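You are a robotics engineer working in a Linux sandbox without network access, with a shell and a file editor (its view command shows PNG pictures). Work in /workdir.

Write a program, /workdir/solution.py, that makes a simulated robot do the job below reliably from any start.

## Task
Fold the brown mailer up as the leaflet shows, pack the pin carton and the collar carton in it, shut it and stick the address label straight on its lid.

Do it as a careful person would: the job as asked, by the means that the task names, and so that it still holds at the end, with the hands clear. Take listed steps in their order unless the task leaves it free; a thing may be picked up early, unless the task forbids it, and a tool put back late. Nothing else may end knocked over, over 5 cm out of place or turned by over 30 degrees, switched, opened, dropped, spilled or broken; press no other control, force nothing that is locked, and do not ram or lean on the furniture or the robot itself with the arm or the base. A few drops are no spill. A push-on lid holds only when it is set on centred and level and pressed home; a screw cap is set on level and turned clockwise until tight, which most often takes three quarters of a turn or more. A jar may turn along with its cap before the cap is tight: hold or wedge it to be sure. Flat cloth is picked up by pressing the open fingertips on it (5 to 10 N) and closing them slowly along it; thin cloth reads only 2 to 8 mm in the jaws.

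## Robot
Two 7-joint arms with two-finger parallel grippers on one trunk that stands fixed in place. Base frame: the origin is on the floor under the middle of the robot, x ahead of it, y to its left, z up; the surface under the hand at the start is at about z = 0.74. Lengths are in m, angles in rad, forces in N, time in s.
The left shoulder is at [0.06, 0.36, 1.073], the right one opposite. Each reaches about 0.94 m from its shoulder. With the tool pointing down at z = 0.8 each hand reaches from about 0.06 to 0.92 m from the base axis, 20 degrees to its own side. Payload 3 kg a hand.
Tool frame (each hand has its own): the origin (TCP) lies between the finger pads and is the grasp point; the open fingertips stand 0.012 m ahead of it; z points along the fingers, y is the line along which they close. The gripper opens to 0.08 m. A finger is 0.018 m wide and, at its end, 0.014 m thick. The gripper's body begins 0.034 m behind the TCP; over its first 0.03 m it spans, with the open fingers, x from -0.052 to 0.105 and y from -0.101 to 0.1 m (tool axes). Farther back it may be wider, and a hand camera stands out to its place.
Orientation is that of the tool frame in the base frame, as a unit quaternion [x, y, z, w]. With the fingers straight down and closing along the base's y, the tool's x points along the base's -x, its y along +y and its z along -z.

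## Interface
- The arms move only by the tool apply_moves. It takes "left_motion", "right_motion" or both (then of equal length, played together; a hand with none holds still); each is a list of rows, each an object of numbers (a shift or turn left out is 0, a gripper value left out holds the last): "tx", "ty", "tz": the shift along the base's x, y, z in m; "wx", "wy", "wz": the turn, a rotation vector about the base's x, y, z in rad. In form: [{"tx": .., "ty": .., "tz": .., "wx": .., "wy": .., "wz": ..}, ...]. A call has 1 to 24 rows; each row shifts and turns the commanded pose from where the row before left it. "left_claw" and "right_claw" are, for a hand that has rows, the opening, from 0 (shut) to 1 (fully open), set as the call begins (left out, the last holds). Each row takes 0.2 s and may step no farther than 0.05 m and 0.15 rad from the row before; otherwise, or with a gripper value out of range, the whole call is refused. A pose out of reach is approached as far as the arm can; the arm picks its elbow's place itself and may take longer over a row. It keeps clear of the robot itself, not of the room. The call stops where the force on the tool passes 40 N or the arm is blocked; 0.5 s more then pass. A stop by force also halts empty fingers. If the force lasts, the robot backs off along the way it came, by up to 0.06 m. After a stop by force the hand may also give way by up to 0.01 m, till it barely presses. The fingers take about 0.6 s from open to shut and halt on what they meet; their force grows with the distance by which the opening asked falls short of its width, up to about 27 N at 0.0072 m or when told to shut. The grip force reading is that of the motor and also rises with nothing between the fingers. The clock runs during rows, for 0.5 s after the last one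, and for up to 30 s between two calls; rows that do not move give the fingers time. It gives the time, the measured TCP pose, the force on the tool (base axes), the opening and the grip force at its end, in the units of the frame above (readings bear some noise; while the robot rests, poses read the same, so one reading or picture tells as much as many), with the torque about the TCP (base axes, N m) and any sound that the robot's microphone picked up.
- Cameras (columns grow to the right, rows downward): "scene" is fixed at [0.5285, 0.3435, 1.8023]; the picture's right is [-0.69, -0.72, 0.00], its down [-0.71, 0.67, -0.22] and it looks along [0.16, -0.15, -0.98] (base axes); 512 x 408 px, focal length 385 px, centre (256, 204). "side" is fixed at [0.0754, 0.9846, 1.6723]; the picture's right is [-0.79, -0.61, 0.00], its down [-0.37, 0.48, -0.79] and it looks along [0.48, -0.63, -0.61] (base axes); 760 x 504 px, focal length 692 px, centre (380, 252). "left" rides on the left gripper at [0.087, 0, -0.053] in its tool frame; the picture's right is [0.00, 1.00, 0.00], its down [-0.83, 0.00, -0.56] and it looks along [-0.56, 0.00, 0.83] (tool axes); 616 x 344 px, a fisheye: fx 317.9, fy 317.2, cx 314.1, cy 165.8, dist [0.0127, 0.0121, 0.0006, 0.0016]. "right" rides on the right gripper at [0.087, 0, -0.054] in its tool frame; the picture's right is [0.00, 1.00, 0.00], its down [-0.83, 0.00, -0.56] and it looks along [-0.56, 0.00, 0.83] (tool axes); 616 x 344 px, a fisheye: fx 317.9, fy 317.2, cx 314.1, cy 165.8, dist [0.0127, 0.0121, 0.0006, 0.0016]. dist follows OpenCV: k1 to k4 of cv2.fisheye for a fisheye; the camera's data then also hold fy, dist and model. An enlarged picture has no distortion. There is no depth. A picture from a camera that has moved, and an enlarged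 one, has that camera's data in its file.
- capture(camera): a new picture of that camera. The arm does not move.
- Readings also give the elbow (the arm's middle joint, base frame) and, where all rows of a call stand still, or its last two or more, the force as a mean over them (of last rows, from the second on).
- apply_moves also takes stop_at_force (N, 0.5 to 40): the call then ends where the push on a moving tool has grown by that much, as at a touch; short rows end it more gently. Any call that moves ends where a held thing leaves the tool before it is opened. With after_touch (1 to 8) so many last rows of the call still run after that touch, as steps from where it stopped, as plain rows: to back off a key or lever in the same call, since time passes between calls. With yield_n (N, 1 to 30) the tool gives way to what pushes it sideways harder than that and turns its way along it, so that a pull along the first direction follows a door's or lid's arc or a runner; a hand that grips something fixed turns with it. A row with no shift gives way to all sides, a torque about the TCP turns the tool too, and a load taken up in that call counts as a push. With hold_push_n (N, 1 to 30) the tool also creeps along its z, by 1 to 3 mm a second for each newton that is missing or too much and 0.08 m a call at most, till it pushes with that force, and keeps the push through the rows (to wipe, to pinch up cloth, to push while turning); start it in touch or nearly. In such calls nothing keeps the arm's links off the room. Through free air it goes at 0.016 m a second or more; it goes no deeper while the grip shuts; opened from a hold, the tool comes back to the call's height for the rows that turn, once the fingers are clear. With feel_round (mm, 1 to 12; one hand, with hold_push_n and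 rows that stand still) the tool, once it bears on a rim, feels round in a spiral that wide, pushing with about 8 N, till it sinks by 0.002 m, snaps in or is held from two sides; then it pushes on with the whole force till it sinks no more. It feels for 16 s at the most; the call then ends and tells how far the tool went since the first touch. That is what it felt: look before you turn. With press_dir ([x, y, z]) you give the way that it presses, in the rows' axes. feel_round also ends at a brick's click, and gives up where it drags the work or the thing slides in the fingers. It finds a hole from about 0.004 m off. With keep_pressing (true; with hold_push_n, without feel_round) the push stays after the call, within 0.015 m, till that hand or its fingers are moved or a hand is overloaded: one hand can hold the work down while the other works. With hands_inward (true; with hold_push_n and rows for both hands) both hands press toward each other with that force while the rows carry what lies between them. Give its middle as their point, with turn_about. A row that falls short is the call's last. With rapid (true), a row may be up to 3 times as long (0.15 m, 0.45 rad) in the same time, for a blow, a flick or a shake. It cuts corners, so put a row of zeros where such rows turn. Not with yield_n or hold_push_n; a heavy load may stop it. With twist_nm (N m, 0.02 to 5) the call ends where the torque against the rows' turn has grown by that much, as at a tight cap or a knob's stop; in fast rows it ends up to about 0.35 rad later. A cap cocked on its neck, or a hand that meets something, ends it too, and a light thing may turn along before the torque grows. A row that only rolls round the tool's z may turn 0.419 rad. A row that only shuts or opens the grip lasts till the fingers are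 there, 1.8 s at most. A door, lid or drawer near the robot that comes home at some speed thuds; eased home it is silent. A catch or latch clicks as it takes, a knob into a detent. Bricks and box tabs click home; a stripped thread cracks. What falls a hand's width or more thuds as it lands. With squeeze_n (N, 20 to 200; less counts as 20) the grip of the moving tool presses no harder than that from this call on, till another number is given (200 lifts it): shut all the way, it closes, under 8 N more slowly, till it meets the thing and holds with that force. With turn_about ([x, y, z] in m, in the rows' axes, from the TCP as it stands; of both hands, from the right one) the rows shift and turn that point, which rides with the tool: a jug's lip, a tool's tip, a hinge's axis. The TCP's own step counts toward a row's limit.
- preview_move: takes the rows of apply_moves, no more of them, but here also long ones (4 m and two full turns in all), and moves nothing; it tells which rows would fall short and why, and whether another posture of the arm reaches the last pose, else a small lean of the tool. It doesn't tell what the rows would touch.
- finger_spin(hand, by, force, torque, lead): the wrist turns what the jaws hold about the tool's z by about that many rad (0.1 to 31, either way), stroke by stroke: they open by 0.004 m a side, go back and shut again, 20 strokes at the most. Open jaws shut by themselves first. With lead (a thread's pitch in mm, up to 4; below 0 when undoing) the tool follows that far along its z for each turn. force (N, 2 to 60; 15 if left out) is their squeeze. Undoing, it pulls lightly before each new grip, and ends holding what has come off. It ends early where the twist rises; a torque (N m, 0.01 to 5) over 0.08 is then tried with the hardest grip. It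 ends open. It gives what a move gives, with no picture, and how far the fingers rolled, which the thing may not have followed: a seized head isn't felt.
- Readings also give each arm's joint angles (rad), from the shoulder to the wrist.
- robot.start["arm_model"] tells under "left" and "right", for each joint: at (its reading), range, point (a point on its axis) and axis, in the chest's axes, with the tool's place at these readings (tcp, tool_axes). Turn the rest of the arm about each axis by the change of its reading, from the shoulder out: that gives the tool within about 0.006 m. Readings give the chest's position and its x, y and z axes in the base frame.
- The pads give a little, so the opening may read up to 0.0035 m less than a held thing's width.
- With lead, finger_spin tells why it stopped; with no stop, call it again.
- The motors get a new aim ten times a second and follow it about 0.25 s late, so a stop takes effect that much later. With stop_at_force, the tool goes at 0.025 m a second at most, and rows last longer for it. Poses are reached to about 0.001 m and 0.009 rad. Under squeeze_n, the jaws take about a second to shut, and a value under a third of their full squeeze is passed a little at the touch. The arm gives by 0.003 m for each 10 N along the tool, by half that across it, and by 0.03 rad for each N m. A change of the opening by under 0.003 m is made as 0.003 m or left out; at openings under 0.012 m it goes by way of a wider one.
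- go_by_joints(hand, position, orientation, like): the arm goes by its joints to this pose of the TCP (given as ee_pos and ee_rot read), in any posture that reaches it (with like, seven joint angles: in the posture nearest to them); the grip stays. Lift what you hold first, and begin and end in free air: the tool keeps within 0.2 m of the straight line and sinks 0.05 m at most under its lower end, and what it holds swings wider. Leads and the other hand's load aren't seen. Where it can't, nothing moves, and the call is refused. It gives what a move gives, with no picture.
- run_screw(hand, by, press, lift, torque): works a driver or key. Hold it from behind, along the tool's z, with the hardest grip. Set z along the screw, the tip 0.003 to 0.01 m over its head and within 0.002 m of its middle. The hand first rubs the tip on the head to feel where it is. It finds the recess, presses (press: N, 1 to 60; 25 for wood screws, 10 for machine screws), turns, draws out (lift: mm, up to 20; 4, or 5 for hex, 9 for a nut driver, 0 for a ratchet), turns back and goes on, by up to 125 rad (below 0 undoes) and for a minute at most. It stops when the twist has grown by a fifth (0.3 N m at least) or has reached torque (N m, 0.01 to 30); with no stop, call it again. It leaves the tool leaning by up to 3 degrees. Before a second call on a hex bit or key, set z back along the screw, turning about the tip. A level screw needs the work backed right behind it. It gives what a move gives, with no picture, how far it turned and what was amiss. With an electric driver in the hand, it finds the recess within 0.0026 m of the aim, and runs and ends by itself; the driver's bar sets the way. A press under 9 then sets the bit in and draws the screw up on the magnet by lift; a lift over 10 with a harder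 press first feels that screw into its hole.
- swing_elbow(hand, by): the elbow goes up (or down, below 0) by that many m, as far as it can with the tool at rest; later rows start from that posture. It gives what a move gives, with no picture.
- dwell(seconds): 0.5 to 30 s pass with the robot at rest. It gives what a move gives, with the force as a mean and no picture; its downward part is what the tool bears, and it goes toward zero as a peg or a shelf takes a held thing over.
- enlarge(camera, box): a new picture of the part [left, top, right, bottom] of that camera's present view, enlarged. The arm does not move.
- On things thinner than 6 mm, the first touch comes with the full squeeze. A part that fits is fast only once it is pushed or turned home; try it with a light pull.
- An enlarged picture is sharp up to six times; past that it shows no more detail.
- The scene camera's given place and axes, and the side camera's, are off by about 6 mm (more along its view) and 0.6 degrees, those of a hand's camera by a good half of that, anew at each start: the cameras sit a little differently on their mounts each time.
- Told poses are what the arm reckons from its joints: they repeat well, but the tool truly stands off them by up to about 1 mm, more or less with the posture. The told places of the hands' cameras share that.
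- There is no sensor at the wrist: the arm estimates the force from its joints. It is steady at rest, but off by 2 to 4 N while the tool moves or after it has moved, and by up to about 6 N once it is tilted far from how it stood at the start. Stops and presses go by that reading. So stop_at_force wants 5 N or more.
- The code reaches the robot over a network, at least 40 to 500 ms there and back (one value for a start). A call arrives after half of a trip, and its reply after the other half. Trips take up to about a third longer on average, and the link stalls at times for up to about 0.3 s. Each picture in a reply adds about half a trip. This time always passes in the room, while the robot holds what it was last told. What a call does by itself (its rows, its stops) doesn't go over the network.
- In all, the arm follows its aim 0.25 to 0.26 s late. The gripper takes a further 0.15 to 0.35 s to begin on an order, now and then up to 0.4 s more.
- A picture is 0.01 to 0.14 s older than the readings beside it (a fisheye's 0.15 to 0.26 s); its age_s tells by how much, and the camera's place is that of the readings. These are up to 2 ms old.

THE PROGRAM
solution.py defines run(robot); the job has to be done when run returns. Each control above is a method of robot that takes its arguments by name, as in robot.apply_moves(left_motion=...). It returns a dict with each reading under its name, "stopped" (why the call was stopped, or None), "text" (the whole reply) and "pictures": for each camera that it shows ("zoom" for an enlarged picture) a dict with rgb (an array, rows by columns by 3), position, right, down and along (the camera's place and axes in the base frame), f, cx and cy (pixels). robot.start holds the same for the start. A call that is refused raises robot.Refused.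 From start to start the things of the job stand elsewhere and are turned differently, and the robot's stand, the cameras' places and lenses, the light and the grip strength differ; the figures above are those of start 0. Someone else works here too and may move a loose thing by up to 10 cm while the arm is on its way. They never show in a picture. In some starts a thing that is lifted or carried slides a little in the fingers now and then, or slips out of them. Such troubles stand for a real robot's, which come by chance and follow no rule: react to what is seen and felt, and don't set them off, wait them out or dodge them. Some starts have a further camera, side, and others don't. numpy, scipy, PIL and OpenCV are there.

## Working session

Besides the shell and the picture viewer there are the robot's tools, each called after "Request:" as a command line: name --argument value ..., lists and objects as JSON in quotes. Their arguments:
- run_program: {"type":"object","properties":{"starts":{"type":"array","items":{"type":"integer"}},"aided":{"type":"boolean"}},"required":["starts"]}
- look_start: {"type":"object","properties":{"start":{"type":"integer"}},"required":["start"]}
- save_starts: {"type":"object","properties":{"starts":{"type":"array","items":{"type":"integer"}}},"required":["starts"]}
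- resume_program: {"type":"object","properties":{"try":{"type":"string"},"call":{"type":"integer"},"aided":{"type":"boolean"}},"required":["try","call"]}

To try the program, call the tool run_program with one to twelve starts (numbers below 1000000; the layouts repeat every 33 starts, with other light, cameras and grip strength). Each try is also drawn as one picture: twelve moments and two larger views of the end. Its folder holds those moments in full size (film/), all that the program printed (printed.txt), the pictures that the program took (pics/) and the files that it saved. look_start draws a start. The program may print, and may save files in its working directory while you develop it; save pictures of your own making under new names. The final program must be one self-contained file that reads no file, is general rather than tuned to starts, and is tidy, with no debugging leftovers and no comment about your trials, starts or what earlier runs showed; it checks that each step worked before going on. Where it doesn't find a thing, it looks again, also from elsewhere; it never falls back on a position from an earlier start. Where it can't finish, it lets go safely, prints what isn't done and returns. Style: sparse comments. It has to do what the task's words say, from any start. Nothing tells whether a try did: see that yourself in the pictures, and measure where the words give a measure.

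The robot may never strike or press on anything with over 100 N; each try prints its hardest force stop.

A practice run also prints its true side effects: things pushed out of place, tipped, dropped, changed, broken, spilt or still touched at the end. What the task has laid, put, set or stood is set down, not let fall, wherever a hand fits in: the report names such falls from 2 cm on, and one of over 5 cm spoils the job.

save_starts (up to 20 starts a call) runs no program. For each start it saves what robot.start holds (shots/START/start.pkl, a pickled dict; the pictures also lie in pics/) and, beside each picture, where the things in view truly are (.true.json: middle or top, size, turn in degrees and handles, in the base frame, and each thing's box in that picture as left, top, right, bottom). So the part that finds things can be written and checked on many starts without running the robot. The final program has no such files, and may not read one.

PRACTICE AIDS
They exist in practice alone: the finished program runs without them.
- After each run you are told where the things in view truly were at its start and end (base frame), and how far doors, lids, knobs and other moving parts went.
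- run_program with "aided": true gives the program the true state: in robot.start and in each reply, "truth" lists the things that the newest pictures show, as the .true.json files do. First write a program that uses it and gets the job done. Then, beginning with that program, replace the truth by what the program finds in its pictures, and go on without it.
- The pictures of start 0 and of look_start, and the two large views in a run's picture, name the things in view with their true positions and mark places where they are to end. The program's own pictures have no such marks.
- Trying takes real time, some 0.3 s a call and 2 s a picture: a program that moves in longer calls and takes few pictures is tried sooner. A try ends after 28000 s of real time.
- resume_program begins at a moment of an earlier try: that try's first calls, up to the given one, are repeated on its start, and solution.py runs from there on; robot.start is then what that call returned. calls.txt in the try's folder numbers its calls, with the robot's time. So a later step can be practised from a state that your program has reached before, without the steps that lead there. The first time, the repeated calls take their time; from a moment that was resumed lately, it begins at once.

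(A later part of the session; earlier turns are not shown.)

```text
truly, at the start (base frame, m): brown mailer middle [0.762, 0.017, 0.741], turned 79.0 degrees; pin carton middle [0.678, 0.36, 0.75], turned 104.0 degrees; brown mailer inside top [0.758, 0.017, 0.743], turned 79.0 degrees; collar carton middle [0.625, 0.223, 0.749], turned 50.0 degrees; address label middle [0.761, -0.335, 0.815], turned -83.0 degrees; brown mailer left inner wall middle [0.726, -0.169, 0.741], turned to -0.0 degrees (shut 90.0, open 0.0); brown mailer left wall top middle [0.732, -0.135, 0.741], turned to -0.0 degrees (shut 90.0, open 0.0); brown mailer left back ear middle [0.661, -0.073, 0.741], turned to 0.0 degrees (shut 90.0, open 0.0); brown mailer left outer wall middle [0.739, -0.101, 0.741], turned to -0.0 degrees (shut 90.0, open 0.0); brown mailer left lid wing middle [0.581, -0.05, 0.741], turned to 0.0 degrees (shut 90.0, open 0.0); label feeder middle [0.806, -0.329, 0.777], turned -83.0 degrees; brown mailer right lid wing middle [0.619, 0.146, 0.741], turned to 0.0 degrees (shut 90.0, open 0.0); brown mailer left front ear middle [0.821, -0.104, 0.741], turned to -0.0 degrees (shut 90.0, open 0.0); brown mailer right back ear middle [0.702, 0.138, 0.741], turned to 0.0 degrees (shut 90.0, open 0.0); brown mailer back wall middle [0.68, 0.033, 0.741], turned to -0.0 degrees (shut 90.0, open 0.0); brown mailer lid middle [0.6, 0.048, 0.741], turned to -0.0 degrees (shut 90.0, open 0.0)
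truly, at the end (base frame, m): brown mailer middle [0.571, 0.001, 0.741], turned -90.0 degrees; pin carton middle [0.577, 0.028, 0.753], turned 180.0 degrees; brown mailer inside top [0.575, 0.001, 0.743], turned -90.0 degrees; collar carton middle [0.576, -0.027, 0.752], turned -180.0 degrees; address label middle [0.572, -0.016, 0.804], turned -90.0 degrees
truly, parts that move: brown mailer left inner wall turns from 90 (shut) to 0 (open) degrees: -0 at the start, -0 to 110.2 on the way, 86.7 at the end; brown mailer left wall top turns from 90 (shut) to 0 (open) degrees: -0 at the start, -0.1 to 98.1 on the way, 92.6 at the end; brown mailer left back ear turns from 90 (shut) to 0 (open) degrees: 0 at the start, -23.3 to 149.5 on the way, 89.5 at the end; brown mailer left outer wall turns from 90 (shut) to 0 (open) degrees: -0 at the start, -1.7 to 90.4 on the way, 89.6 at the end; brown mailer left lid wing turns from 90 (shut) to 0 (open) degrees: 0 at the start, 0 to 158.1 on the way, 92.4 at the end; brown mailer right lid wing turns from 90 (shut) to 0 (open) degrees: 0 at the start, 0 to 157.6 on the way, 91.5 at the end; brown mailer left front ear turns from 90 (shut) to 0 (open) degrees: -0 at the start, -28.1 to 150.3 on the way, 89.4 at the end; brown mailer right back ear turns from 90 (shut) to 0 (open) degrees: 0 at the start, -23.3 to 147.7 on the way, 89.5 at the end

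start 22: the program ran to its end; ended at 1745 s after 773 calls; force stops 0; side effects: none; picture: runs/075_start22/film.png
truly, at the start (base frame, m): brown mailer middle [0.638, 0.187, 0.741], turned -35.0 degrees; pin carton middle [0.531, 0.405, 0.75], turned -151.0 degrees; brown mailer inside top [0.64, 0.19, 0.743], turned -35.0 degrees; collar carton middle [0.796, 0.471, 0.749], turned -180.0 degrees; address label middle [0.608, -0.156, 0.815], turned -75.0 degrees; brown mailer left inner wall middle [0.484, 0.296, 0.741], turned to -0.0 degrees (shut 90.0, open 0.0); brown mailer left wall top middle [0.512, 0.276, 0.741], turned to -0.0 degrees (shut 90.0, open 0.0); brown mailer left back ear middle [0.597, 0.315, 0.741], turned to 0.0 degrees (shut 90.0, open 0.0); brown mailer left outer wall middle [0.54, 0.256, 0.741], turned to -0.0 degrees (shut 90.0, open 0.0); brown mailer left lid wing middle [0.651, 0.379, 0.741], turned to 0.0 degrees (shut 90.0, open 0.0); brown mailer left front ear middle [0.503, 0.182, 0.741], turned to -0.0 degrees (shut 90.0, open 0.0); brown mailer back wall middle [0.686, 0.255, 0.741], turned to -0.0 degrees (shut 90.0, open 0.0); brown mailer lid middle [0.733, 0.321, 0.741], turned to -0.0 degrees (shut 90.0, open 0.0); brown mailer tuck flap middle [0.778, 0.384, 0.741], turned to -0.0 degrees (shut 90.0, open 0.0); brown mailer front wall middle [0.59, 0.119, 0.741], turned to 0.0 degrees (shut 90.0, open 0.0); label feeder middle [0.652, -0.144, 0.777], turned -75.0 degrees
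truly, at the end (base frame, m): brown mailer middle [0.528, 0.237, 0.741], turned -90.0 degrees; pin carton middle [0.533, 0.262, 0.753], turned 179.0 degrees; brown mailer inside top [0.532, 0.237, 0.743], turned -90.0 degrees; collar carton middle [0.531, 0.209, 0.752], turned 180.0 degrees; address label middle [0.528, 0.219, 0.804], turned -90.0 degrees; brown mailer left wall top middle [0.528, 0.322, 0.804], turned to 91.8 degrees (shut 90.0, open 0.0); brown mailer left front ear middle [0.499, 0.322, 0.772], turned to 89.4 degrees (shut 90.0, open 0.0); brown mailer left outer wall middle [0.528, 0.325, 0.773], turned to 89.6 degrees (shut 90.0, open 0.0); brown mailer left inner wall middle [0.528, 0.318, 0.774], turned to 87.6 degrees (shut 90.0, open 0.0); brown mailer left lid wing middle [0.53, 0.312, 0.779], turned to 93.0 degrees (shut 90.0, open 0.0); brown mailer left back ear middle [0.556, 0.322, 0.771], turned to 89.5 degrees (shut 90.0, open 0.0)
truly, parts that move: brown mailer left inner wall turns from 90 (shut) to 0 (open) degrees: -0 at the start, -0 to 111.4 on the way, 87.6 at the end; brown mailer left wall top turns from 90 (shut) to 0 (open) degrees: -0 at the start, -0.3 to 98.2 on the way, 91.8 at the end; brown mailer left back ear turns from 90 (shut) to 0 (open) degrees: 0 at the start, -24.2 to 151.6 on the way, 89.5 at the end; brown mailer left outer wall turns from 90 (shut) to 0 (open) degrees: -0 at the start, -1.7 to 90.4 on the way, 89.6 at the end; brown mailer left lid wing turns from 90 (shut) to 0 (open) degrees: 0 at the start, 0 to 159 on the way, 93 at the end; brown mailer left front ear turns from 90 (shut) to 0 (open) degrees: -0 at the start, -27.9 to 151.1 on the way, 89.4 at the end; brown mailer back wall turns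 from 90 (shut) to 0 (open) degrees: -0 at the start, -0.1 to 146.8 on the way, 91.2 at the end; brown mailer lid turns from 90 (shut) to 0 (open) degrees: -0 at the start, -0 to 91.5 on the way, 91.5 at the end

start 25: the program ran to its end; ended at 1699 s after 718 calls; force stops 0; side effects: none; picture: runs/075_start25/film.png
truly, at the start (base frame, m): brown mailer middle [0.534, -0.007, 0.741], turned -75.0 degrees; pin carton middle [0.581, 0.3, 0.75], turned 58.0 degrees; brown mailer inside top [0.538, -0.006, 0.743], turned -75.0 degrees; collar carton middle [0.48, 0.336, 0.749], turned -125.0 degrees; address label middle [0.731, -0.239, 0.815], turned -102.0 degrees; brown mailer right front ear middle [0.484, -0.132, 0.741], turned to -0.0 degrees (shut 90.0, open 0.0); brown mailer right wall top middle [0.575, -0.156, 0.741], turned to -0.0 degrees (shut 90.0, open 0.0); brown mailer right inner wall middle [0.584, -0.189, 0.741], turned to -0.0 degrees (shut 90.0, open 0.0); brown mailer right outer wall middle [0.566, -0.122, 0.741], turned to -0.0 degrees (shut 90.0, open 0.0); brown mailer right back ear middle [0.641, -0.089, 0.741], turned to 0.0 degrees (shut 90.0, open 0.0); brown mailer front wall middle [0.454, -0.029, 0.741], turned to 0.0 degrees (shut 90.0, open 0.0); brown mailer left inner wall middle [0.484, 0.175, 0.741], turned to -0.0 degrees (shut 90.0, open 0.0); brown mailer left lid wing middle [0.666, 0.133, 0.741], turned to 0.0 degrees (shut 90.0, open 0.0); brown mailer left back ear middle [0.584, 0.119, 0.741], turned to 0.0 degrees (shut 90.0, open 0.0); brown mailer left wall top middle [0.493, 0.143, 0.741], turned to -0.0 degrees (shut 90.0, open 0.0); brown mailer back wall middle [0.614, 0.015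, 0.741], turned to -0.0 degrees (shut 90.0, open 0.0)
truly, at the end (base frame, m): brown mailer middle [0.53, 0.008, 0.741], turned -90.0 degrees; pin carton middle [0.533, 0.035, 0.753], turned 179.0 degrees; brown mailer inside top [0.534, 0.008, 0.743], turned -90.0 degrees; collar carton middle [0.535, -0.019, 0.752], turned 0.0 degrees; address label middle [0.531, -0.008, 0.804], turned -89.0 degrees
truly, parts that move: brown mailer right front ear turns from 90 (shut) to 0 (open) degrees: -0 at the start, -34.1 to 152.8 on the way, 89.4 at the end; brown mailer right wall top turns from 90 (shut) to 0 (open) degrees: -0 at the start, -0.5 to 94.1 on the way, 91.8 at the end; brown mailer right inner wall turns from 90 (shut) to 0 (open) degrees: -0 at the start, -0 to 112.6 on the way, 87.5 at the end; brown mailer right outer wall turns from 90 (shut) to 0 (open) degrees: -0 at the start, -0.1 to 90.4 on the way, 89.6 at the end; brown mailer right back ear turns from 90 (shut) to 0 (open) degrees: 0 at the start, -24.2 to 148.1 on the way, 89.5 at the end; brown mailer front wall turns from 90 (shut) to 0 (open) degrees: 0 at the start, 0 to 148.6 on the way, 89.2 at the end; brown mailer left inner wall turns from 90 (shut) to 0 (open) degrees: -0 at the start, -0 to 109.2 on the way, 87 at the end; brown mailer left lid wing turns from 90 (shut) to 0 (open) degrees: 0 at the start, 0 to 159.7 on the way, 93.5 at the end

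start 28: the program ran to its end; ended at 1539 s after 744 calls; force stops 1, the hardest at 40 N; side effects: none; picture: runs/075_start28/film.png
truly, at the start (base frame, m): brown mailer middle [0.579, -0.011, 0.741], turned -34.0 degrees; pin carton middle [0.591, 0.329, 0.75], turned 95.0 degrees; brown mailer inside top [0.581, -0.008, 0.743], turned -34.0 degrees; collar carton middle [0.555, 0.467, 0.749], turned 70.0 degrees; address label middle [0.515, -0.244, 0.815], turned -102.0 degrees; label feeder middle [0.559, -0.253, 0.777], turned -102.0 degrees; brown mailer right front ear middle [0.622, -0.139, 0.741], turned to -0.0 degrees (shut 90.0, open 0.0); brown mailer front wall middle [0.533, -0.079, 0.741], turned to 0.0 degrees (shut 90.0, open 0.0); brown mailer right outer wall middle [0.678, -0.078, 0.741], turned to -0.0 degrees (shut 90.0, open 0.0); brown mailer right wall top middle [0.707, -0.098, 0.741], turned to -0.0 degrees (shut 90.0, open 0.0); brown mailer right inner wall middle [0.735, -0.117, 0.741], turned to -0.0 degrees (shut 90.0, open 0.0); brown mailer left lid wing middle [0.589, 0.181, 0.741], turned to 0.0 degrees (shut 90.0, open 0.0); brown mailer left back ear middle [0.536, 0.117, 0.741], turned to 0.0 degrees (shut 90.0, open 0.0); brown mailer left front ear middle [0.444, -0.018, 0.741], turned to -0.0 degrees (shut 90.0, open 0.0); brown mailer left inner wall middle [0.423, 0.095, 0.741], turned to -0.0 degrees (shut 90.0, open 0.0); brown mailer right back ear middle [0.714, -0.004, 0.741], turned to 0.0 degrees (shut 90.0, open 0.0)
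truly, at the end (base frame, m): brown mailer middle [0.527, 0.181, 0.741], turned -90.0 degrees; pin carton middle [0.533, 0.206, 0.753], turned 178.0 degrees; brown mailer inside top [0.531, 0.181, 0.743], turned -90.0 degrees; collar carton middle [0.528, 0.154, 0.752], turned 179.0 degrees; address label middle [0.527, 0.162, 0.804], turned -91.0 degrees; label feeder middle [0.559, -0.253, 0.777], turned -102.0 degrees; brown mailer left wall top middle [0.527, 0.266, 0.804], turned to 91.3 degrees (shut 90.0, open 0.0)
truly, parts that move: brown mailer right front ear turns from 90 (shut) to 0 (open) degrees: -0 at the start, -48.3 to 152 on the way, 89.4 at the end; brown mailer front wall turns from 90 (shut) to 0 (open) degrees: 0 at the start, 0 to 152.3 on the way, 89.2 at the end; brown mailer right outer wall turns from 90 (shut) to 0 (open) degrees: -0 at the start, -0.1 to 90.4 on the way, 89.6 at the end; brown mailer right wall top turns from 90 (shut) to 0 (open) degrees: -0 at the start, -0.6 to 94.4 on the way, 91.3 at the end; brown mailer right inner wall turns from 90 (shut) to 0 (open) degrees: -0 at the start, -0 to 110.9 on the way, 88 at the end; brown mailer left lid wing turns from 90 (shut) to 0 (open) degrees: 0 at the start, 0 to 159 on the way, 92.7 at the end; brown mailer left back ear turns from 90 (shut) to 0 (open) degrees: 0 at the start, -25.6 to 150.2 on the way, 89.5 at the end; brown mailer left front ear turns from 90 (shut) to 0 (open) degrees: -0 at the start, -48.3 to 152.5 on the way, 89.4 at the end

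start 2: the program ran to its end; ended at 1410 s after 618 calls; force stops 0; side effects: none; picture: runs/075_start2/film.png
truly, at the start (base frame, m): brown mailer middle [0.637, 0.24, 0.741], turned -171.0 degrees; pin carton middle [0.539, 0.488, 0.75], turned 40.0 degrees; brown mailer inside top [0.637, 0.236, 0.743], turned -171.0 degrees; collar carton middle [0.634, 0.409, 0.749], turned 93.0 degrees; address label middle [0.787, -0.199, 0.815], turned -61.0 degrees; brown mailer right lid wing middle [0.564, 0.062, 0.741], turned to 0.0 degrees (shut 90.0, open 0.0); brown mailer right back ear middle [0.543, 0.142, 0.741], turned to 0.0 degrees (shut 90.0, open 0.0); brown mailer right front ear middle [0.518, 0.303, 0.741], turned to -0.0 degrees (shut 90.0, open 0.0); brown mailer tuck flap middle [0.675, 0.0, 0.741], turned to -0.0 degrees (shut 90.0, open 0.0); brown mailer lid middle [0.663, 0.077, 0.741], turned to -0.0 degrees (shut 90.0, open 0.0); brown mailer right inner wall middle [0.45, 0.21, 0.741], turned to -0.0 degrees (shut 90.0, open 0.0); brown mailer right wall top middle [0.484, 0.215, 0.741], turned to -0.0 degrees (shut 90.0, open 0.0); brown mailer front wall middle [0.624, 0.321, 0.741], turned to 0.0 degrees (shut 90.0, open 0.0); brown mailer right outer wall middle [0.518, 0.221, 0.741], turned to -0.0 degrees (shut 90.0, open 0.0); brown mailer back wall middle [0.65, 0.157, 0.741], turned to -0.0 degrees (shut 90.0, open 0.0); brown mailer left lid wing middle [0.761, 0.093, 0.741], turned to 0.0 degrees (shut 90.0, open 0.0)
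truly, at the end (base frame, m): brown mailer middle [0.525, -0.3, 0.741], turned -127.0 degrees; pin carton middle [0.637, -0.026, 0.75], turned -24.0 degrees; brown mailer inside top [0.529, -0.302, 0.743], turned -127.0 degrees; collar carton middle [0.662, 0.586, 0.749], turned -180.0 degrees; address label middle [0.787, -0.199, 0.815], turned -61.0 degrees; brown mailer right lid wing middle [0.506, -0.411, 0.854], turned to -0.4 degrees (shut 90.0, open 0.0); brown mailer tuck flap middle [0.558, -0.325, 0.93], turned to 19.9 degrees (shut 90.0, open 0.0); brown mailer left lid wing middle [0.594, -0.255, 0.854], turned to 90.2 degrees (shut 90.0, open 0.0); brown mailer right wall top middle [0.474, -0.368, 0.804], turned to 91.0 degrees (shut 90.0, open 0.0); brown mailer left wall top middle [0.577, -0.232, 0.805], turned to 90.0 degrees (shut 90.0, open 0.0); brown mailer left front ear middle [0.554, -0.214, 0.772], turned to 89.4 degrees (shut 90.0, open 0.0); brown mailer right back ear middle [0.497, -0.385, 0.772], turned to 89.4 degrees (shut 90.0, open 0.0); brown mailer lid middle [0.566, -0.331, 0.854], turned to 0.7 degrees (shut 90.0, open 0.0); brown mailer right outer wall middle [0.472, -0.37, 0.773], turned to 89.6 degrees (shut 90.0, open 0.0); brown mailer right inner wall middle [0.476, -0.365, 0.774], turned to 88.4 degrees (shut 90.0, open 0.0); brown mailer left outer wall middle [0.579, -0.229, 0.773], turned to 89.6 degrees (shut 90.0, open 0.0)
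truly, parts that move: brown mailer right lid wing turns from 90 (shut) to 0 (open) degrees: 0 at the start, -0.5 to 0.1 on the way, -0.4 at the end; brown mailer right back ear turns from 90 (shut) to 0 (open) degrees: 0 at the start, -24.5 to 149.5 on the way, 89.4 at the end; brown mailer right front ear turns from 90 (shut) to 0 (open) degrees: -0 at the start, -31.5 to 150.3 on the way, 89.4 at the end; brown mailer tuck flap turns from 90 (shut) to 0 (open) degrees: -0 at the start, -0 to 46.9 on the way, 19.9 at the end; brown mailer lid turns from 90 (shut) to 0 (open) degrees: -0 at the start, -2.8 to 13.8 on the way, 0.7 at the end; brown mailer right inner wall turns from 90 (shut) to 0 (open) degrees: -0 at the start, -0 to 110 on the way, 88.4 at the end; brown mailer right wall top turns from 90 (shut) to 0 (open) degrees: -0 at the start, -0.1 to 96 on the way, 91 at the end; brown mailer front wall turns from 90 (shut) to 0 (open) degrees: 0 at the start, 0 to 148 on the way, 89.9 at the end
```

```bash
cd /workdir && cat dev/lg.sh; for s in 113 110 35 100 3 11 12 17 22 25 28 2; do echo "== $s"; grep -n -i -E "INJECT|mishap|again|not done|missed|slip|room|back_out|failed|done" runs/075_start$s/printed.txt | cut -c1-170 | head -14; done
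```

```text
grep -v 'heard\|look t\|edge \|\] \(raise\|turn\|roll\|fold\|shut\) [a-z ]*$\|inside\|survey\|^\[[0-9]*\] bw=\|^\.$\|^ *$\|slide {\|slid?\|lid at\|seat_tab.*held thing\|shut_lid.*held thing\|label on lid\|\] label \[\|in hand\|glance\|again\|end \(pin\|collar\|t=\)' runs/$1/printed.txt | cut -c1-${2:-170}
== 113
1:[26] survey t=38 blank [603. 238. -74.] err [ 0.1 -1.3 -0.5] cartons [([ 1.6, -0.8, -1.2]), ([ 0.6, -0.1, -0.3])] edge 500.0 places [([678., 150.]), ([585., 210.])] roo
50:While trying to pack the collar carton: INJECTED drop at -165.
68:[737] label again [-0.1 -3.1 -0.9]
== 110
1:[25] survey t=42 blank [ 620.  119. -124.] err [ 0.3 -1.2 -0.4] cartons [([ 3.8, -1.9, -1.8]), ([ 4.5, -3.1, -2.5])] edge 452.0 places [([622.,  80.]), ([560.,  30.])] 
37:While trying to pack the pin carton: INJECTED drop at -190.
47:While trying to pack the collar carton: it slipped out of the left hand.
64:[672] label again [ 0.6 -3.7  0.3]
== 35
1:[26] survey t=38 blank [ 637.  237. -171.] err [-0.2 -2.   0.1] cartons [([-1.7, -2. , -0.5]), ([ 0.1, -2. , -0.1])] edge 449.0 places [([619.,  60.]), ([560.,  20.])] 
44:While trying to pack the collar carton: INJECTED drop at -190.
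63:[672] label again [ 0.4 -0.   0.1]
== 100
1:[26] survey t=34 blank [502. -34. 119.] err [ 1.8  1.4 -0.2] cartons [([ 2.3,  1.9, -0.1]), ([ 3.3,  2.2, -0.5])] edge 302.0 places [([480.,  60.]), ([560.,  80.])] roo
40:While trying to pack the pin carton: the fingers missed the pin carton.
47:While trying to pack the collar carton: INJECTED drop at -120.
52:While trying to pack the collar carton: it slipped out of the left hand.
70:[729] label again [ 0.  -1.2 -0.1]
== 3
1:[25] survey t=36 blank [ 609.  137. -115.] err [0.2 0.2 0.2] cartons [([-1. , -0.3,  0.6]), ([-1.5,  0.9,  0.8])] edge 500.0 places [([678., 110.]), ([555., 100.])] roo
2:While trying to set the pin carton aside: the pin carton slipped out.
4:While trying to set the collar carton aside: it slipped out of the left hand.
46:While trying to pack the collar carton: INJECTED drop at -120.
65:[669] label again [0.1 1.1 0.6]
== 11
1:[26] survey t=33 blank [ 619.  119. -124.] err [-1.1 -0.5  0. ] cartons [([-0.2, -1.8, -0.7]), ([ 0.2, -0.8,  0.5])] edge 449.0 places [([619.,  80.]), ([560.,  30.])] 
36:While trying to pack the pin carton: INJECTED drop at -70.
75:Stopped: couldn't shut the lid. Not done: shut the mailer, stick the label on.
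== 12
1:[25] survey t=30 blank [509.  76. -73.] err [ 1.2 -0.8 -0.1] cartons [([ 2.7, -0.6, -3.2]), ([ 2.2, -2. , -1. ])] edge 401.0 places [([579.,  70.]), ([560., 130.])] roo
39:While trying to pack the collar carton: INJECTED drop at -40.
54:[595] label again [ 1.5 -1.7  0.8]
== 17
1:[27] survey t=35 blank [763.  17.  79.] err [0.9 0.2 0.3] cartons [([-0.1, -0.5,  0.3]), ([ 0.5,  0.1, -0.8])] edge 503.0 places [([681.,  60.]), ([573.,   0.])] room 4
37:While trying to pack the collar carton: INJECTED drop at -165.
55:[618] label again [-0.1  0.6  2.3]
== 22
1:[26] survey t=35 blank [638. 186. -35.] err [ 0.1 -1.  -0.1] cartons [([-0.8, -0.5, -0. ]), ([-1. ,  0.6,  1. ])] edge 398.0 places [([568., 200.]), ([530., 240.])] roo
44:While trying to pack the collar carton: INJECTED drop at -165.
63:[720] label again [-0.5  1.1 -0.7]
== 25
1:[25] survey t=36 blank [532.  -7. -75.] err [-1.7  0.2  0.4] cartons [([-2.3, -0.7,  1.4]), ([-0.9, -1.2, -0.6])] edge 401.0 places [([579.,  60.]), ([530.,  10.])] roo
37:While trying to pack the pin carton: INJECTED drop at -165.
47:While trying to pack the collar carton: it slipped out of the left hand.
63:[665] label again [ 1.  -1.  -0.7]
== 28
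1:[26] survey t=31 blank [579. -10. -34.] err [ 0.3  0.7 -0.5] cartons [([ 0.4, -1.5,  0.6]), ([ 0.1, -0.8,  0.8])] edge 353.0 places [([531., 100.]), ([530., 180.])] roo
3:While trying to set the pin carton aside: it slipped out of the left hand.
45:While trying to pack the collar carton: INJECTED drop at -120.
50:While trying to pack the collar carton: it slipped out of the left hand.
68:[691] label again [-0.1 -0.8  0.5]
== 2
1:[25] survey t=34 blank [ 636.  240. -171.] err [-1.3 -0.3  0. ] cartons [([-1.1,  2.1, -1.1]), ([-0.6,  0.4, -0.1])] edge 452.0 places [([622.,  80.]), ([560.,  30.])] 
2:While trying to set the collar carton aside: the fingers missed the collar carton.
44:While trying to pack the pin carton: INJECTED drop at -140.
63:Stopped: couldn't pack the pin carton. Not done: pack the cartons, shut the mailer, stick the label on.
```

```bash
cd /workdir && cat src/f_job.py src/d_plan.py src/b_model.py
```

```text
PARKED = {"left": WORLD.pose([380, 600, 1048], hand_rot(135)), "right": WORLD.pose([380, -540, 1048], hand_rot(225))}
TRIES = 6


def both(name, angle):
    return {(name, s): angle for s in (1, -1)}


class Job:
    def __init__(self, robot):
        self.arms = Arms(robot)
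        self.eyes = Eyes(robot)
        self.box = self.misfit = self.table = self.places = None
        self.folds, self.cartons = {}, {}

    def park(self):
        for hand in self.arms.latest_first():
            self.arms.ready(hand, [PARKED[hand]])

    def let_go(self):
        for hand in self.arms.latest_first():
            self.arms.withdraw(hand)

    def back_out(self, what, mishap):
        print(f"While trying to {what}: {mishap}.")
        self.let_go()

    def tries(self, what, step):
        """Repeats a step until it tells that its work is done."""
        for _ in range(TRIES):
            try:
                if step():
                    return
            except Mishap as mishap:
                self.back_out(what, mishap)
        raise Failed(f"couldn't {what}")

    def find(self, what, spot, hands):
        """Looks with the scene camera, then with the hands' cameras from one place after another."""
        found = spot(self.eyes.view("scene"))
        if found is None:
            self.park()
            found = spot(self.eyes.view("scene"))
        for hand in hands:
            side = self.arms.chains[hand].outward
            for x, y, camera in ((430, 500, 180), (430, 250, 180), (400, 30, 180), (620, 450, 110), (620, 150, 110)):
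                if found is None:
                    self.arms.ready(hand, [WORLD.pose([x, side * y, 1048], hand_rot(side * camera))])
                    found = spot(self.eyes.view(hand))
                    if found is not None or y == 150:
                        self.park()
        if found is None:
            raise Failed(f"can't find {what}")
        return found

    def watch(self, middle, back=110, aside=300, camera=110, lean=15):
        """Views of this point from the scene camera and from a hand high up on either side."""
        for hand in self.arms.latest_first():
            side = self.arms.chains[hand].outward
            x, y = np.clip(middle[0] - back, 330, 620), middle[1] + side * aside
            self.arms.ready(hand, [WORLD.pose([x, y, 1048], hand_rot(side * camera, lean))])
        self.arms.wait(0.5)
        return self.views(middle)

    def views(self, middle):
        return [self.eyes.close_up(middle, 300)] + [self.eyes.view(hand) for hand in HANDS]

    def find_mailer(self, folds):
        def spot(view):
            score, *place = spot_mailer(view, folds)
            return frame_at(place) if score > 0.6 else None

        return self.find("the mailer", spot, HANDS)

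    def look(self, *others, back=110):
        """Measures the mailer, which has one of these sets of folds, most likely the first, or those that it had."""
        states = (*others, self.folds)
        for _ in range(3):
            views = self.watch(self.box.point([0, 30, 30]), back)
            results = [(*measure_mailer(views, folds, self.box), folds) for folds in states]
            box, misfit, folds = min(results, key=lambda result: result[1] + 60 * (result[2] != states[0]))
            dbg_look(self, results)
            if misfit < 2500:
                self.box, self.misfit, self.folds = box, misfit, folds
                return
            self.box = self.find_mailer(self.folds)
        raise Failed("the mailer doesn't look as it should")

    def unmoved(self):
        views = [self.eyes.close_up(self.box.point([0, 30, 30]), 300)]
        views += [self.eyes.view(hand) for hand in HANDS if self.arms.pose(hand)[0][2] > TRAVEL_Z - 40]
        misfits = [view.misfit(self.box.pieces) for view in views]
        note(f"   unmoved {np.round(misfits)}", 1 if max(misfits) > 200 else 2)
        if max(misfits) > 600 + 3 * self.misfit:
            raise Mishap("the mailer has moved")

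    def find_carton(self, name):
        return self.find(f"the {name}", lambda view: spot_carton(view, name), ["left"])

    def left_view(self):
        return self.eyes.view("left")

    def find_label(self):
        return self.find("the label", spot_label, ["right"])

    def survey(self):
        def step():
            self.park()
            views.append(self.eyes.view("scene"))
            blank = self.find_mailer({})
            middle = blank.point([0, 50, 0])
            near = self.watch(middle) + self.watch(middle, 170, 170, 180, 0)
            self.box = self.eyes.calibrate(near, blank)
            views.extend(near)
            return self.box is not None

        views = []
        self.tries("measure the blank", step)
        self.park()
        self.arms.wait(0.5)
        views += [self.eyes.view(hand) for hand in HANDS]
        self.cartons = {name: self.find_carton(name) for name in CARTONS}
        loose = mailer_pieces(self.box, {}) + [carton_pieces(*carton)[0] for carton in self.cartons.items()]
        self.table = Table(views, loose, feeder_pieces(self.find_label()))
        edge = self.table.edge
        self.places = (self.table.work_place(FIRST_ROOM, 0, edge + np.array([178, 170, 190]), 60),
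                       self.table.work_place(SECOND_ROOM, -90, max(560, edge + 85) + np.array([0, -15, 15, -30]), 0))
        dbg_survey(self)

    def clear_away(self):
        """Sets the cartons aside, beyond the room that the folding takes."""
        way = self.table.route(FLAT_BLANK, 42, self.box, self.places[0])
        limit = 60 + max(placed(rim(FLAT_BLANK), way).imag.max(), self.places[0].origin[1] + 430,
                         self.places[1].origin[1] + 345)

        def step(name):
            self.cartons[name] = carton = self.find_carton(name)
            if carton.origin[1] > limit and hold_on(self.arms, carton)[1] == 0:
                return True
            others = [frame for other, frame in self.cartons.items() if other != name]
            park_carton(self.arms, name, carton, self.table.free_spot(limit + 15, others), self.left_view)
            self.park()
            return False

        for name in sorted(CARTONS, key=lambda name: -self.cartons[name].origin[1]):
            self.tries(f"set the {name} aside", lambda: step(name))

    def is_at(self, place, within, turned):
        return (np.linalg.norm(self.box.origin - place.origin) < within
                and abs(wrap(self.box.yaw - place.yaw)) < turned)

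    def bring_blank(self):
        failed = []
        for _ in range(14):
            self.look()
            if self.is_at(self.places[0], 15, 6):
                return
            holds, way = next_slide(self.arms, self.table, self.box, self.places[0], failed)
            note(f"slide {holds} {way[0]} {way[-1]}")
            try:
                slide_blank(self.arms, holds, way, self.table.edge, self.unmoved)
            except Mishap as mishap:
                failed.append(tuple(nook for nook, _, _ in holds.values()))
                self.back_out("slide the blank", mishap)
            self.box = self.find_mailer({})
        raise Failed("couldn't slide the blank into reach")

    def bring_box(self, place):
        def step():
            if not self.is_at(place, 25, 8):
                way = self.table.route(mailer_pieces(WORLD, self.folds), 0, self.box, place)
                try:
                    drag_box(self.arms, self.box, way, self.unmoved)
                    self.box = place
                except Mishap as mishap:
                    self.back_out("drag the box", mishap)
                    self.box = self.find_mailer(self.folds)
                self.look()
            return self.is_at(place, 25, 8)

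        self.tries("draw the box into reach", step)

    def fold(self, what, change, step, *how, halfway=(), back=110, clicks=0, by_touch=False):
        """Repeats a step until the mailer is seen with this change and, with by_touch, the step has run through."""
        states = [{**self.folds, **folds} for folds in (change, *halfway)]
        clicks += self.arms.clicks
        for _ in range(TRIES):
            felt = True
            try:
                step(self.arms, self.box, *how, self.unmoved)
            except Mishap as mishap:
                felt = not by_touch
                self.back_out(what, mishap)
            note(what)
            self.look(*states, back=back)
            if felt and self.folds == states[0] and self.arms.clicks >= clicks:
                return
        raise Failed(f"couldn't {what}")

    def fold_up(self):
        self.bring_blank()
        self.fold("raise the front wall", {"front": 88, **both("front ear", -18)}, fold_front,
                  halfway=[{"front": a} for a in (18, 38, 58, 72)])
        self.fold("raise the back wall", {"back": 81, "tuck": 18, **both("back ear", -10)}, fold_back,
                  halfway=[{"back": a, "tuck": 18} for a in (0, 20, 40, 60)])
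        self.bring_box(self.places[1])
        for s in (1, -1):
            front, back = {("front ear", s): 88}, {("back ear", s): 87}
            self.fold("turn the ears in", {**front, **back, "back": 76}, fold_ears, s, halfway=(front, back), back=0)
        for s in (1, -1):
            self.bring_box(self.places[1])
            self.fold("raise a side wall", {("outer", s): 49, ("inner", s): 12}, raise_side, s,
                      halfway=[{("outer", s): a, ("inner", s): 12} for a in (0, 15, 30)])
            self.fold("roll a side wall in", {("outer", s): 90, ("top", s): 91, ("inner", s): 88, "back": 89},
                      roll_side, s, s == 1, halfway=[{("outer", s): 44, ("top", s): 53, ("inner", s): 58}], clicks=1)

    def is_packed(self, name):
        self.arms.ready("left", [self.box.pose([0, -10, 310], hand_rot(-90))])
        self.arms.wait(0.5)
        return carton_inside(self.left_view(), name, self.box)

    def make_room(self, carton):
        """Draws the box away from a carton that lies too near it for the hand."""
        x, y, _ = self.box.rot.inv().apply(carton.origin - self.box.origin)
        if math.hypot(x, y) < 222:
            self.bring_box(Frame(*self.box.point([-np.sign(x) * min(265 - abs(x), 160), 0, 0]), self.box.yaw))

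    def pack(self):
        def step(name, x):
            self.look()
            if not self.is_packed(name):
                self.park()
                carton = self.find_carton(name)
                self.make_room(carton)
                pack_carton(self.arms, name, carton, self.box, x, self.left_view)
            return self.is_packed(name)

        for name, x in zip(CARTONS, (-24, 28)):
            self.bring_box(self.places[1])
            self.tries(f"pack the {name}", lambda: step(name, x))
        self.look()
        self.bring_box(self.places[1])

    def shut(self):
        for s in (1, -1):
            self.fold("fold a wing in", {("wing", s): 93}, fold_wing, s)
        self.fold("fold the tuck", {"tuck": 50}, fold_tuck)
        self.fold("shut the lid", {"lid": 91.5, "tuck": 88, "back": 91}, shut_lid, by_touch=True,
                  halfway=[{"lid": 30, "tuck": 60}, {"lid": 55, "tuck": 55}, {"lid": 58, "tuck": 106}])

    def take_label(self):
        """Gives the hold that a hand has on the label."""
        def step():
            self.park()
            rough = self.find_label()
            over = WORLD.pose([*(rough.origin[:2] - [30, 0]), 930], hand_rot(180))
            self.arms.ready("right", [over])
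            self.arms.go("right", over, jaws=80, rest=2)
            label = spot_label(self.eyes.view("right"), rough)
            if label is None:
                raise Mishap("the label isn't where it was")
            grips.append(label_grip(self.arms, label, self.box, grips))
            note(f"label {place_of(label).round(1)} err {terr('address label', label)} grip {grips[-1]}")
            take_label(self.arms, label, *grips[-1], lambda camera: spot_label(self.eyes.view(camera), label))
            return True

        grips = []
        self.tries("take the label", step)
        return grips[-1]

    def label(self):
        def views(radius):
            return [self.eyes.close_up(self.box.point([0, 0, 70]), radius), self.eyes.view(OTHER[grip[0]])]

        grip = self.take_label()
        carry_label(self.arms, self.box, *grip)
        box, misfit = measure_mailer(views(300), self.folds, self.box)
        note(f"glance {place_of(box) - place_of(self.box)} {misfit}")
        if misfit < 600 and not self.is_at(box, 4, 3):
            self.box = box
        lay_label(self.arms, self.box, *grip, lambda *hold: label_in_hand(views(150), *hold))
        self.arms.ready(grip[0], [PARKED[grip[0]]])
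        press_label(self.arms, self.box, OTHER[grip[0]])
        self.look()
        place = label_on_lid(self.views(self.box.point([0, 0, 65])), self.box)
        note(f"label on lid {place}")
        self.park()
        if place is None or abs(place[2]) > 8:
            raise Failed("the label doesn't lie straight on the lid")


def run(robot):
    job = Job(dbg_wrap(robot))
    stages = [("fold the mailer up", (job.survey, job.clear_away, job.fold_up)), ("pack the cartons", (job.pack,)),
              ("shut the mailer", (job.shut,)), ("stick the label on", (job.label,))]
    try:
        while stages:
            for step in stages[0][1]:
                step()
            del stages[0]
    except (Failed, Mishap, robot.Refused) as trouble:
        print(f"Stopped: {trouble}. Not done: {', '.join(name for name, _ in stages)}.")
        job.let_go()
    dbg_end(job)


def rectangle(x0, x1, y0, y1):
    return np.array([(x0, y0, 0), (x1, y0, 0), (x1, y1, 0), (x0, y1, 0)], float)


def rim(pieces, step=15):
    """Points along the outlines of these pieces, seen from above."""
    points = []
    for piece in pieces:
        hull = cv2.convexHull(piece[:, :2].astype(np.float32))[:, 0]
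        for a, b in zip(hull, np.roll(hull, -1, 0)):
            points += list(np.linspace(a, b, 2 + int(np.linalg.norm(b - a) / step))[:-1])
    return np.array(points) @ [1, 1j]


def placed(points, places):
    """Points (as complex numbers) of a frame at each of these (x, y, yaw)."""
    places = np.asarray(places, float)
    return (places[..., :2] @ [1, 1j])[..., None] + np.exp(1j * np.radians(places[..., 2:])) * points


def place_of(frame):
    return np.r_[frame.origin[:2], frame.yaw]


FLAT_BLANK = mailer_pieces(WORLD, {})
HAND_RIM = rim([rectangle(-36, 36, -104, 104), rectangle(-58, 108, -30, 30)])

# What the mailer and the hands take up while the long walls are raised, and after that.
FIRST_ROOM = rim(FLAT_BLANK + [rectangle(-105, 105, -255, 0)])
SECOND_ROOM = rim([rectangle(-285, 285, -165, 140), rectangle(-316, 316, -80, 65), rectangle(-360, 360, -78, -42)])


class Table:
    """The table's front edge, and how far each spot is from the things that have to stay where they are."""

    def __init__(self, views, loose, fixed):
        green = np.max([view.mapped(view.green) for view in views], 0) > 0.5
        parts, sizes = cv2.connectedComponentsWithStats(grown(green, -2).astype(np.uint8))[1:3]
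        top = grown(parts == 1 + sizes[1:, cv2.CC_STAT_AREA].argmax(), 2)
        self.edge = np.percentile(MAP[top.argmax(0), 0, 0][top.any(0)], 25)
        taken = ~top & ~grown(on_map(loose), 5) & (MAP[..., 0] > self.edge + 20)
        taken = (grown(grown(taken, -4), 4) | on_map(fixed)).astype(np.uint8)
        self.room = MAP_STEP * (cv2.distanceTransform(1 - taken, cv2.DIST_L2, 5)
                                - cv2.distanceTransform(taken, cv2.DIST_L2, 5))

    def clearance(self, points, places):
        spots = placed(points, places)
        return self.room[cells(np.stack([spots.real, spots.imag], -1))].min(-1)

    def work_place(self, room, yaw, xs, y):
        """The frame, as near as may be to the first of xs and to y, at which this much room is free."""
        places = np.array([(x, side, yaw) for x in xs for side in np.arange(-60, 330, 10)])
        cost = (np.hypot(places[:, 0] - xs[0], places[:, 1] - y)
                + np.maximum(20 - self.clearance(room, places), 0) ** 2)
        return frame_at(places[cost.argmin()])

    def free_spot(self, beyond, others):
        """A place for a carton, to the left of this y and clear of the other cartons."""
        places = np.array([(x, y, 180) for x in self.edge + np.arange(75, 320, 15)
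                           for y in beyond + np.arange(0, 150, 25)])
        near = np.min([np.linalg.norm(places[:, :2] - other.origin[:2], axis=1) for other in others], 0)
        cost = (np.hypot(places[:, 0] - 480, 2 * (places[:, 1] - beyond)) + np.maximum(130 - near, 0) ** 2
                + np.maximum(20 - self.clearance(rim([rectangle(-50, 50, -60, 60)]), places), 0) ** 2)
        return frame_at(places[cost.argmin()])

    def route(self, pieces, pivot, start, goal):
        """Places along a way from start to goal: over to a roomy spot, round about the pivot, and on."""
        def line(a, b):
            length = np.linalg.norm((np.subtract(b, a)) * [1, 1, 3])
            return np.linspace(a, b, 2 + int(length / 12))[1:]

        points, first, last = rim(pieces) - 1j * pivot, start.point([0, pivot, 0])[:2], goal.point([0, pivot, 0])[:2]
        spots = [first, last] + [(x, y) for x in self.edge + np.arange(130, 300, 20) for y in range(-100, 400, 25)]
        turn = wrap(goal.yaw - start.yaw)
        ways = [np.vstack([[(*first, start.yaw)], line((*first, start.yaw), (*spot, start.yaw)),
                           line((*spot, start.yaw), (*spot, yaw)), line((*spot, yaw), (*last, yaw))])
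                for spot in spots if spot[0] > self.edge + 75
                for yaw in {start.yaw + turn, start.yaw + turn - 360 * np.sign(turn) * (abs(turn) > 120)}]
        way = min(ways, key=lambda w: len(w) + (np.maximum(20 - self.clearance(points, w), 0) ** 2).sum() / 40)
        origins = placed(np.array([-1j * pivot]), way)[:, 0]
        return np.c_[origins.real, origins.imag, way[:, 2]]


# The mailer's frame: x along the front wall, y towards the lid, the origin under the middle of the base.
HALF_X, HALF_Y = 88.2, 51.4
EAR_X, WING_X = 85, 77
FRONT_Y, LID_Y, TUCK_Y, END_Y = 115, 114.5, 214.2, 272
TOP_X, INNER_X, END_X = 151.3, 158.1, 220
HEIGHT = 64.6

CARTONS = {"pin carton": (86, 48, 20), "collar carton": (70, 44, 19)}
LABEL = (56, 76)
FEEDER = (120, 118, 75)
LABEL_TO_FEEDER = 45
LABEL_X = 17


def mirrored(half):
    return half + [(-x, y) for x, y in reversed(half)]


def slab(outline, low, high):
    return np.array([(x, y, z) for z in (low, high) for x, y in outline], float)


def block(width, depth, low, high):
    return slab(mirrored([(width / 2, -depth / 2), (width / 2, depth / 2)]), low, high)


def make_panels():
    """name: (parent, a point of the crease, the way out from it, outline), all on the flat blank."""
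    panels = {
        "base": (None, None, None, mirrored([(HALF_X, -HALF_Y), (HALF_X, HALF_Y)])),
        "front": ("base", (0, -HALF_Y), (0, -1), mirrored([(EAR_X, -HALF_Y), (EAR_X, -FRONT_Y)])),
        "back": ("base", (0, HALF_Y), (0, 1), mirrored([(EAR_X, HALF_Y), (EAR_X, LID_Y)])),
        "lid": ("back", (0, LID_Y), (0, 1), mirrored([(WING_X, LID_Y), (WING_X, TUCK_Y)])),
        "tuck": ("lid", (0, TUCK_Y), (0, 1),
                 mirrored([(72.7, TUCK_Y), (72.7, 251), (70, 261.5), (62.5, 269), (52, END_Y)])),
    }
    ear = [(EAR_X, 54), (133, 54), (133, 96.5), (108, 112), (EAR_X, 113)]
    wing = [(WING_X, 116), (95, 122), (109, 132), (121, 145), (131.5, 160), (131.5, 190), (WING_X, 208.5)]
    for s in (-1, 1):
        def side(points):
            return [(s * x, y) for x, y in points]

        def strip(x0, y0, x1, y1):
            return side([(x0, -y0), (x1, -y1), (x1, y1), (x0, y0)])

        panels.update({
            ("front ear", s): ("front", (s * EAR_X, 0), (s, 0), side([(x, -y) for x, y in ear])),
            ("back ear", s): ("back", (s * EAR_X, 0), (s, 0), side(ear)),
            ("wing", s): ("lid", (s * WING_X, 0), (s, 0), side(wing)),
            ("outer", s): ("base", (s * HALF_X, 0), (s, 0), strip(HALF_X, 53.5, TOP_X, 53.5)),
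            ("top", s): (("outer", s), (s * TOP_X, 0), (s, 0), strip(TOP_X, 50.5, INNER_X, 50.5)),
            ("inner", s): (("top", s), (s * INNER_X, 0), (s, 0), strip(INNER_X, 49, END_X, 46.7)),
        })
    return panels


PANELS = make_panels()


def mailer_pieces(frame, folds):
    """The corners of each panel of the mailer with these fold angles."""
    placed, pieces = {None: (frame.rot.as_matrix(), frame.origin)}, []
    for name, (parent, crease, out, outline) in PANELS.items():
        turn, shift = placed[parent]
        if folds.get(name):
            pivot = np.array([*crease, 1.5])
            fold = cv2.Rodrigues(math.radians(folds[name]) * np.array([out[1], -out[0], 0]))[0]
            turn, shift = turn @ fold, shift + turn @ (pivot - fold @ pivot)
        placed[name] = turn, shift
        pieces.append(slab(outline, 0, 3) @ turn.T + shift)
    return pieces


class Mailer(Frame):
    """The mailer's frame with its fold angles."""

    def __init__(self, x, y, yaw, folds):
        super().__init__(x, y, TABLE_Z, yaw)
        self.folds, self.pieces = folds, mailer_pieces(self, folds)

    def height(self, panel):
        return self.pieces[list(PANELS).index(panel)][:, 2].max() - TABLE_Z


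def feeder_pieces(label):
    return [label.point(block(*LABEL, 0, 0)), label.point(block(*FEEDER[:2], 0, 0) + [0, LABEL_TO_FEEDER, 0])]


def carton_pieces(name, frame):
    length, width, height = CARTONS[name]
    return [frame.point(block(length, width, 0, height))]
```

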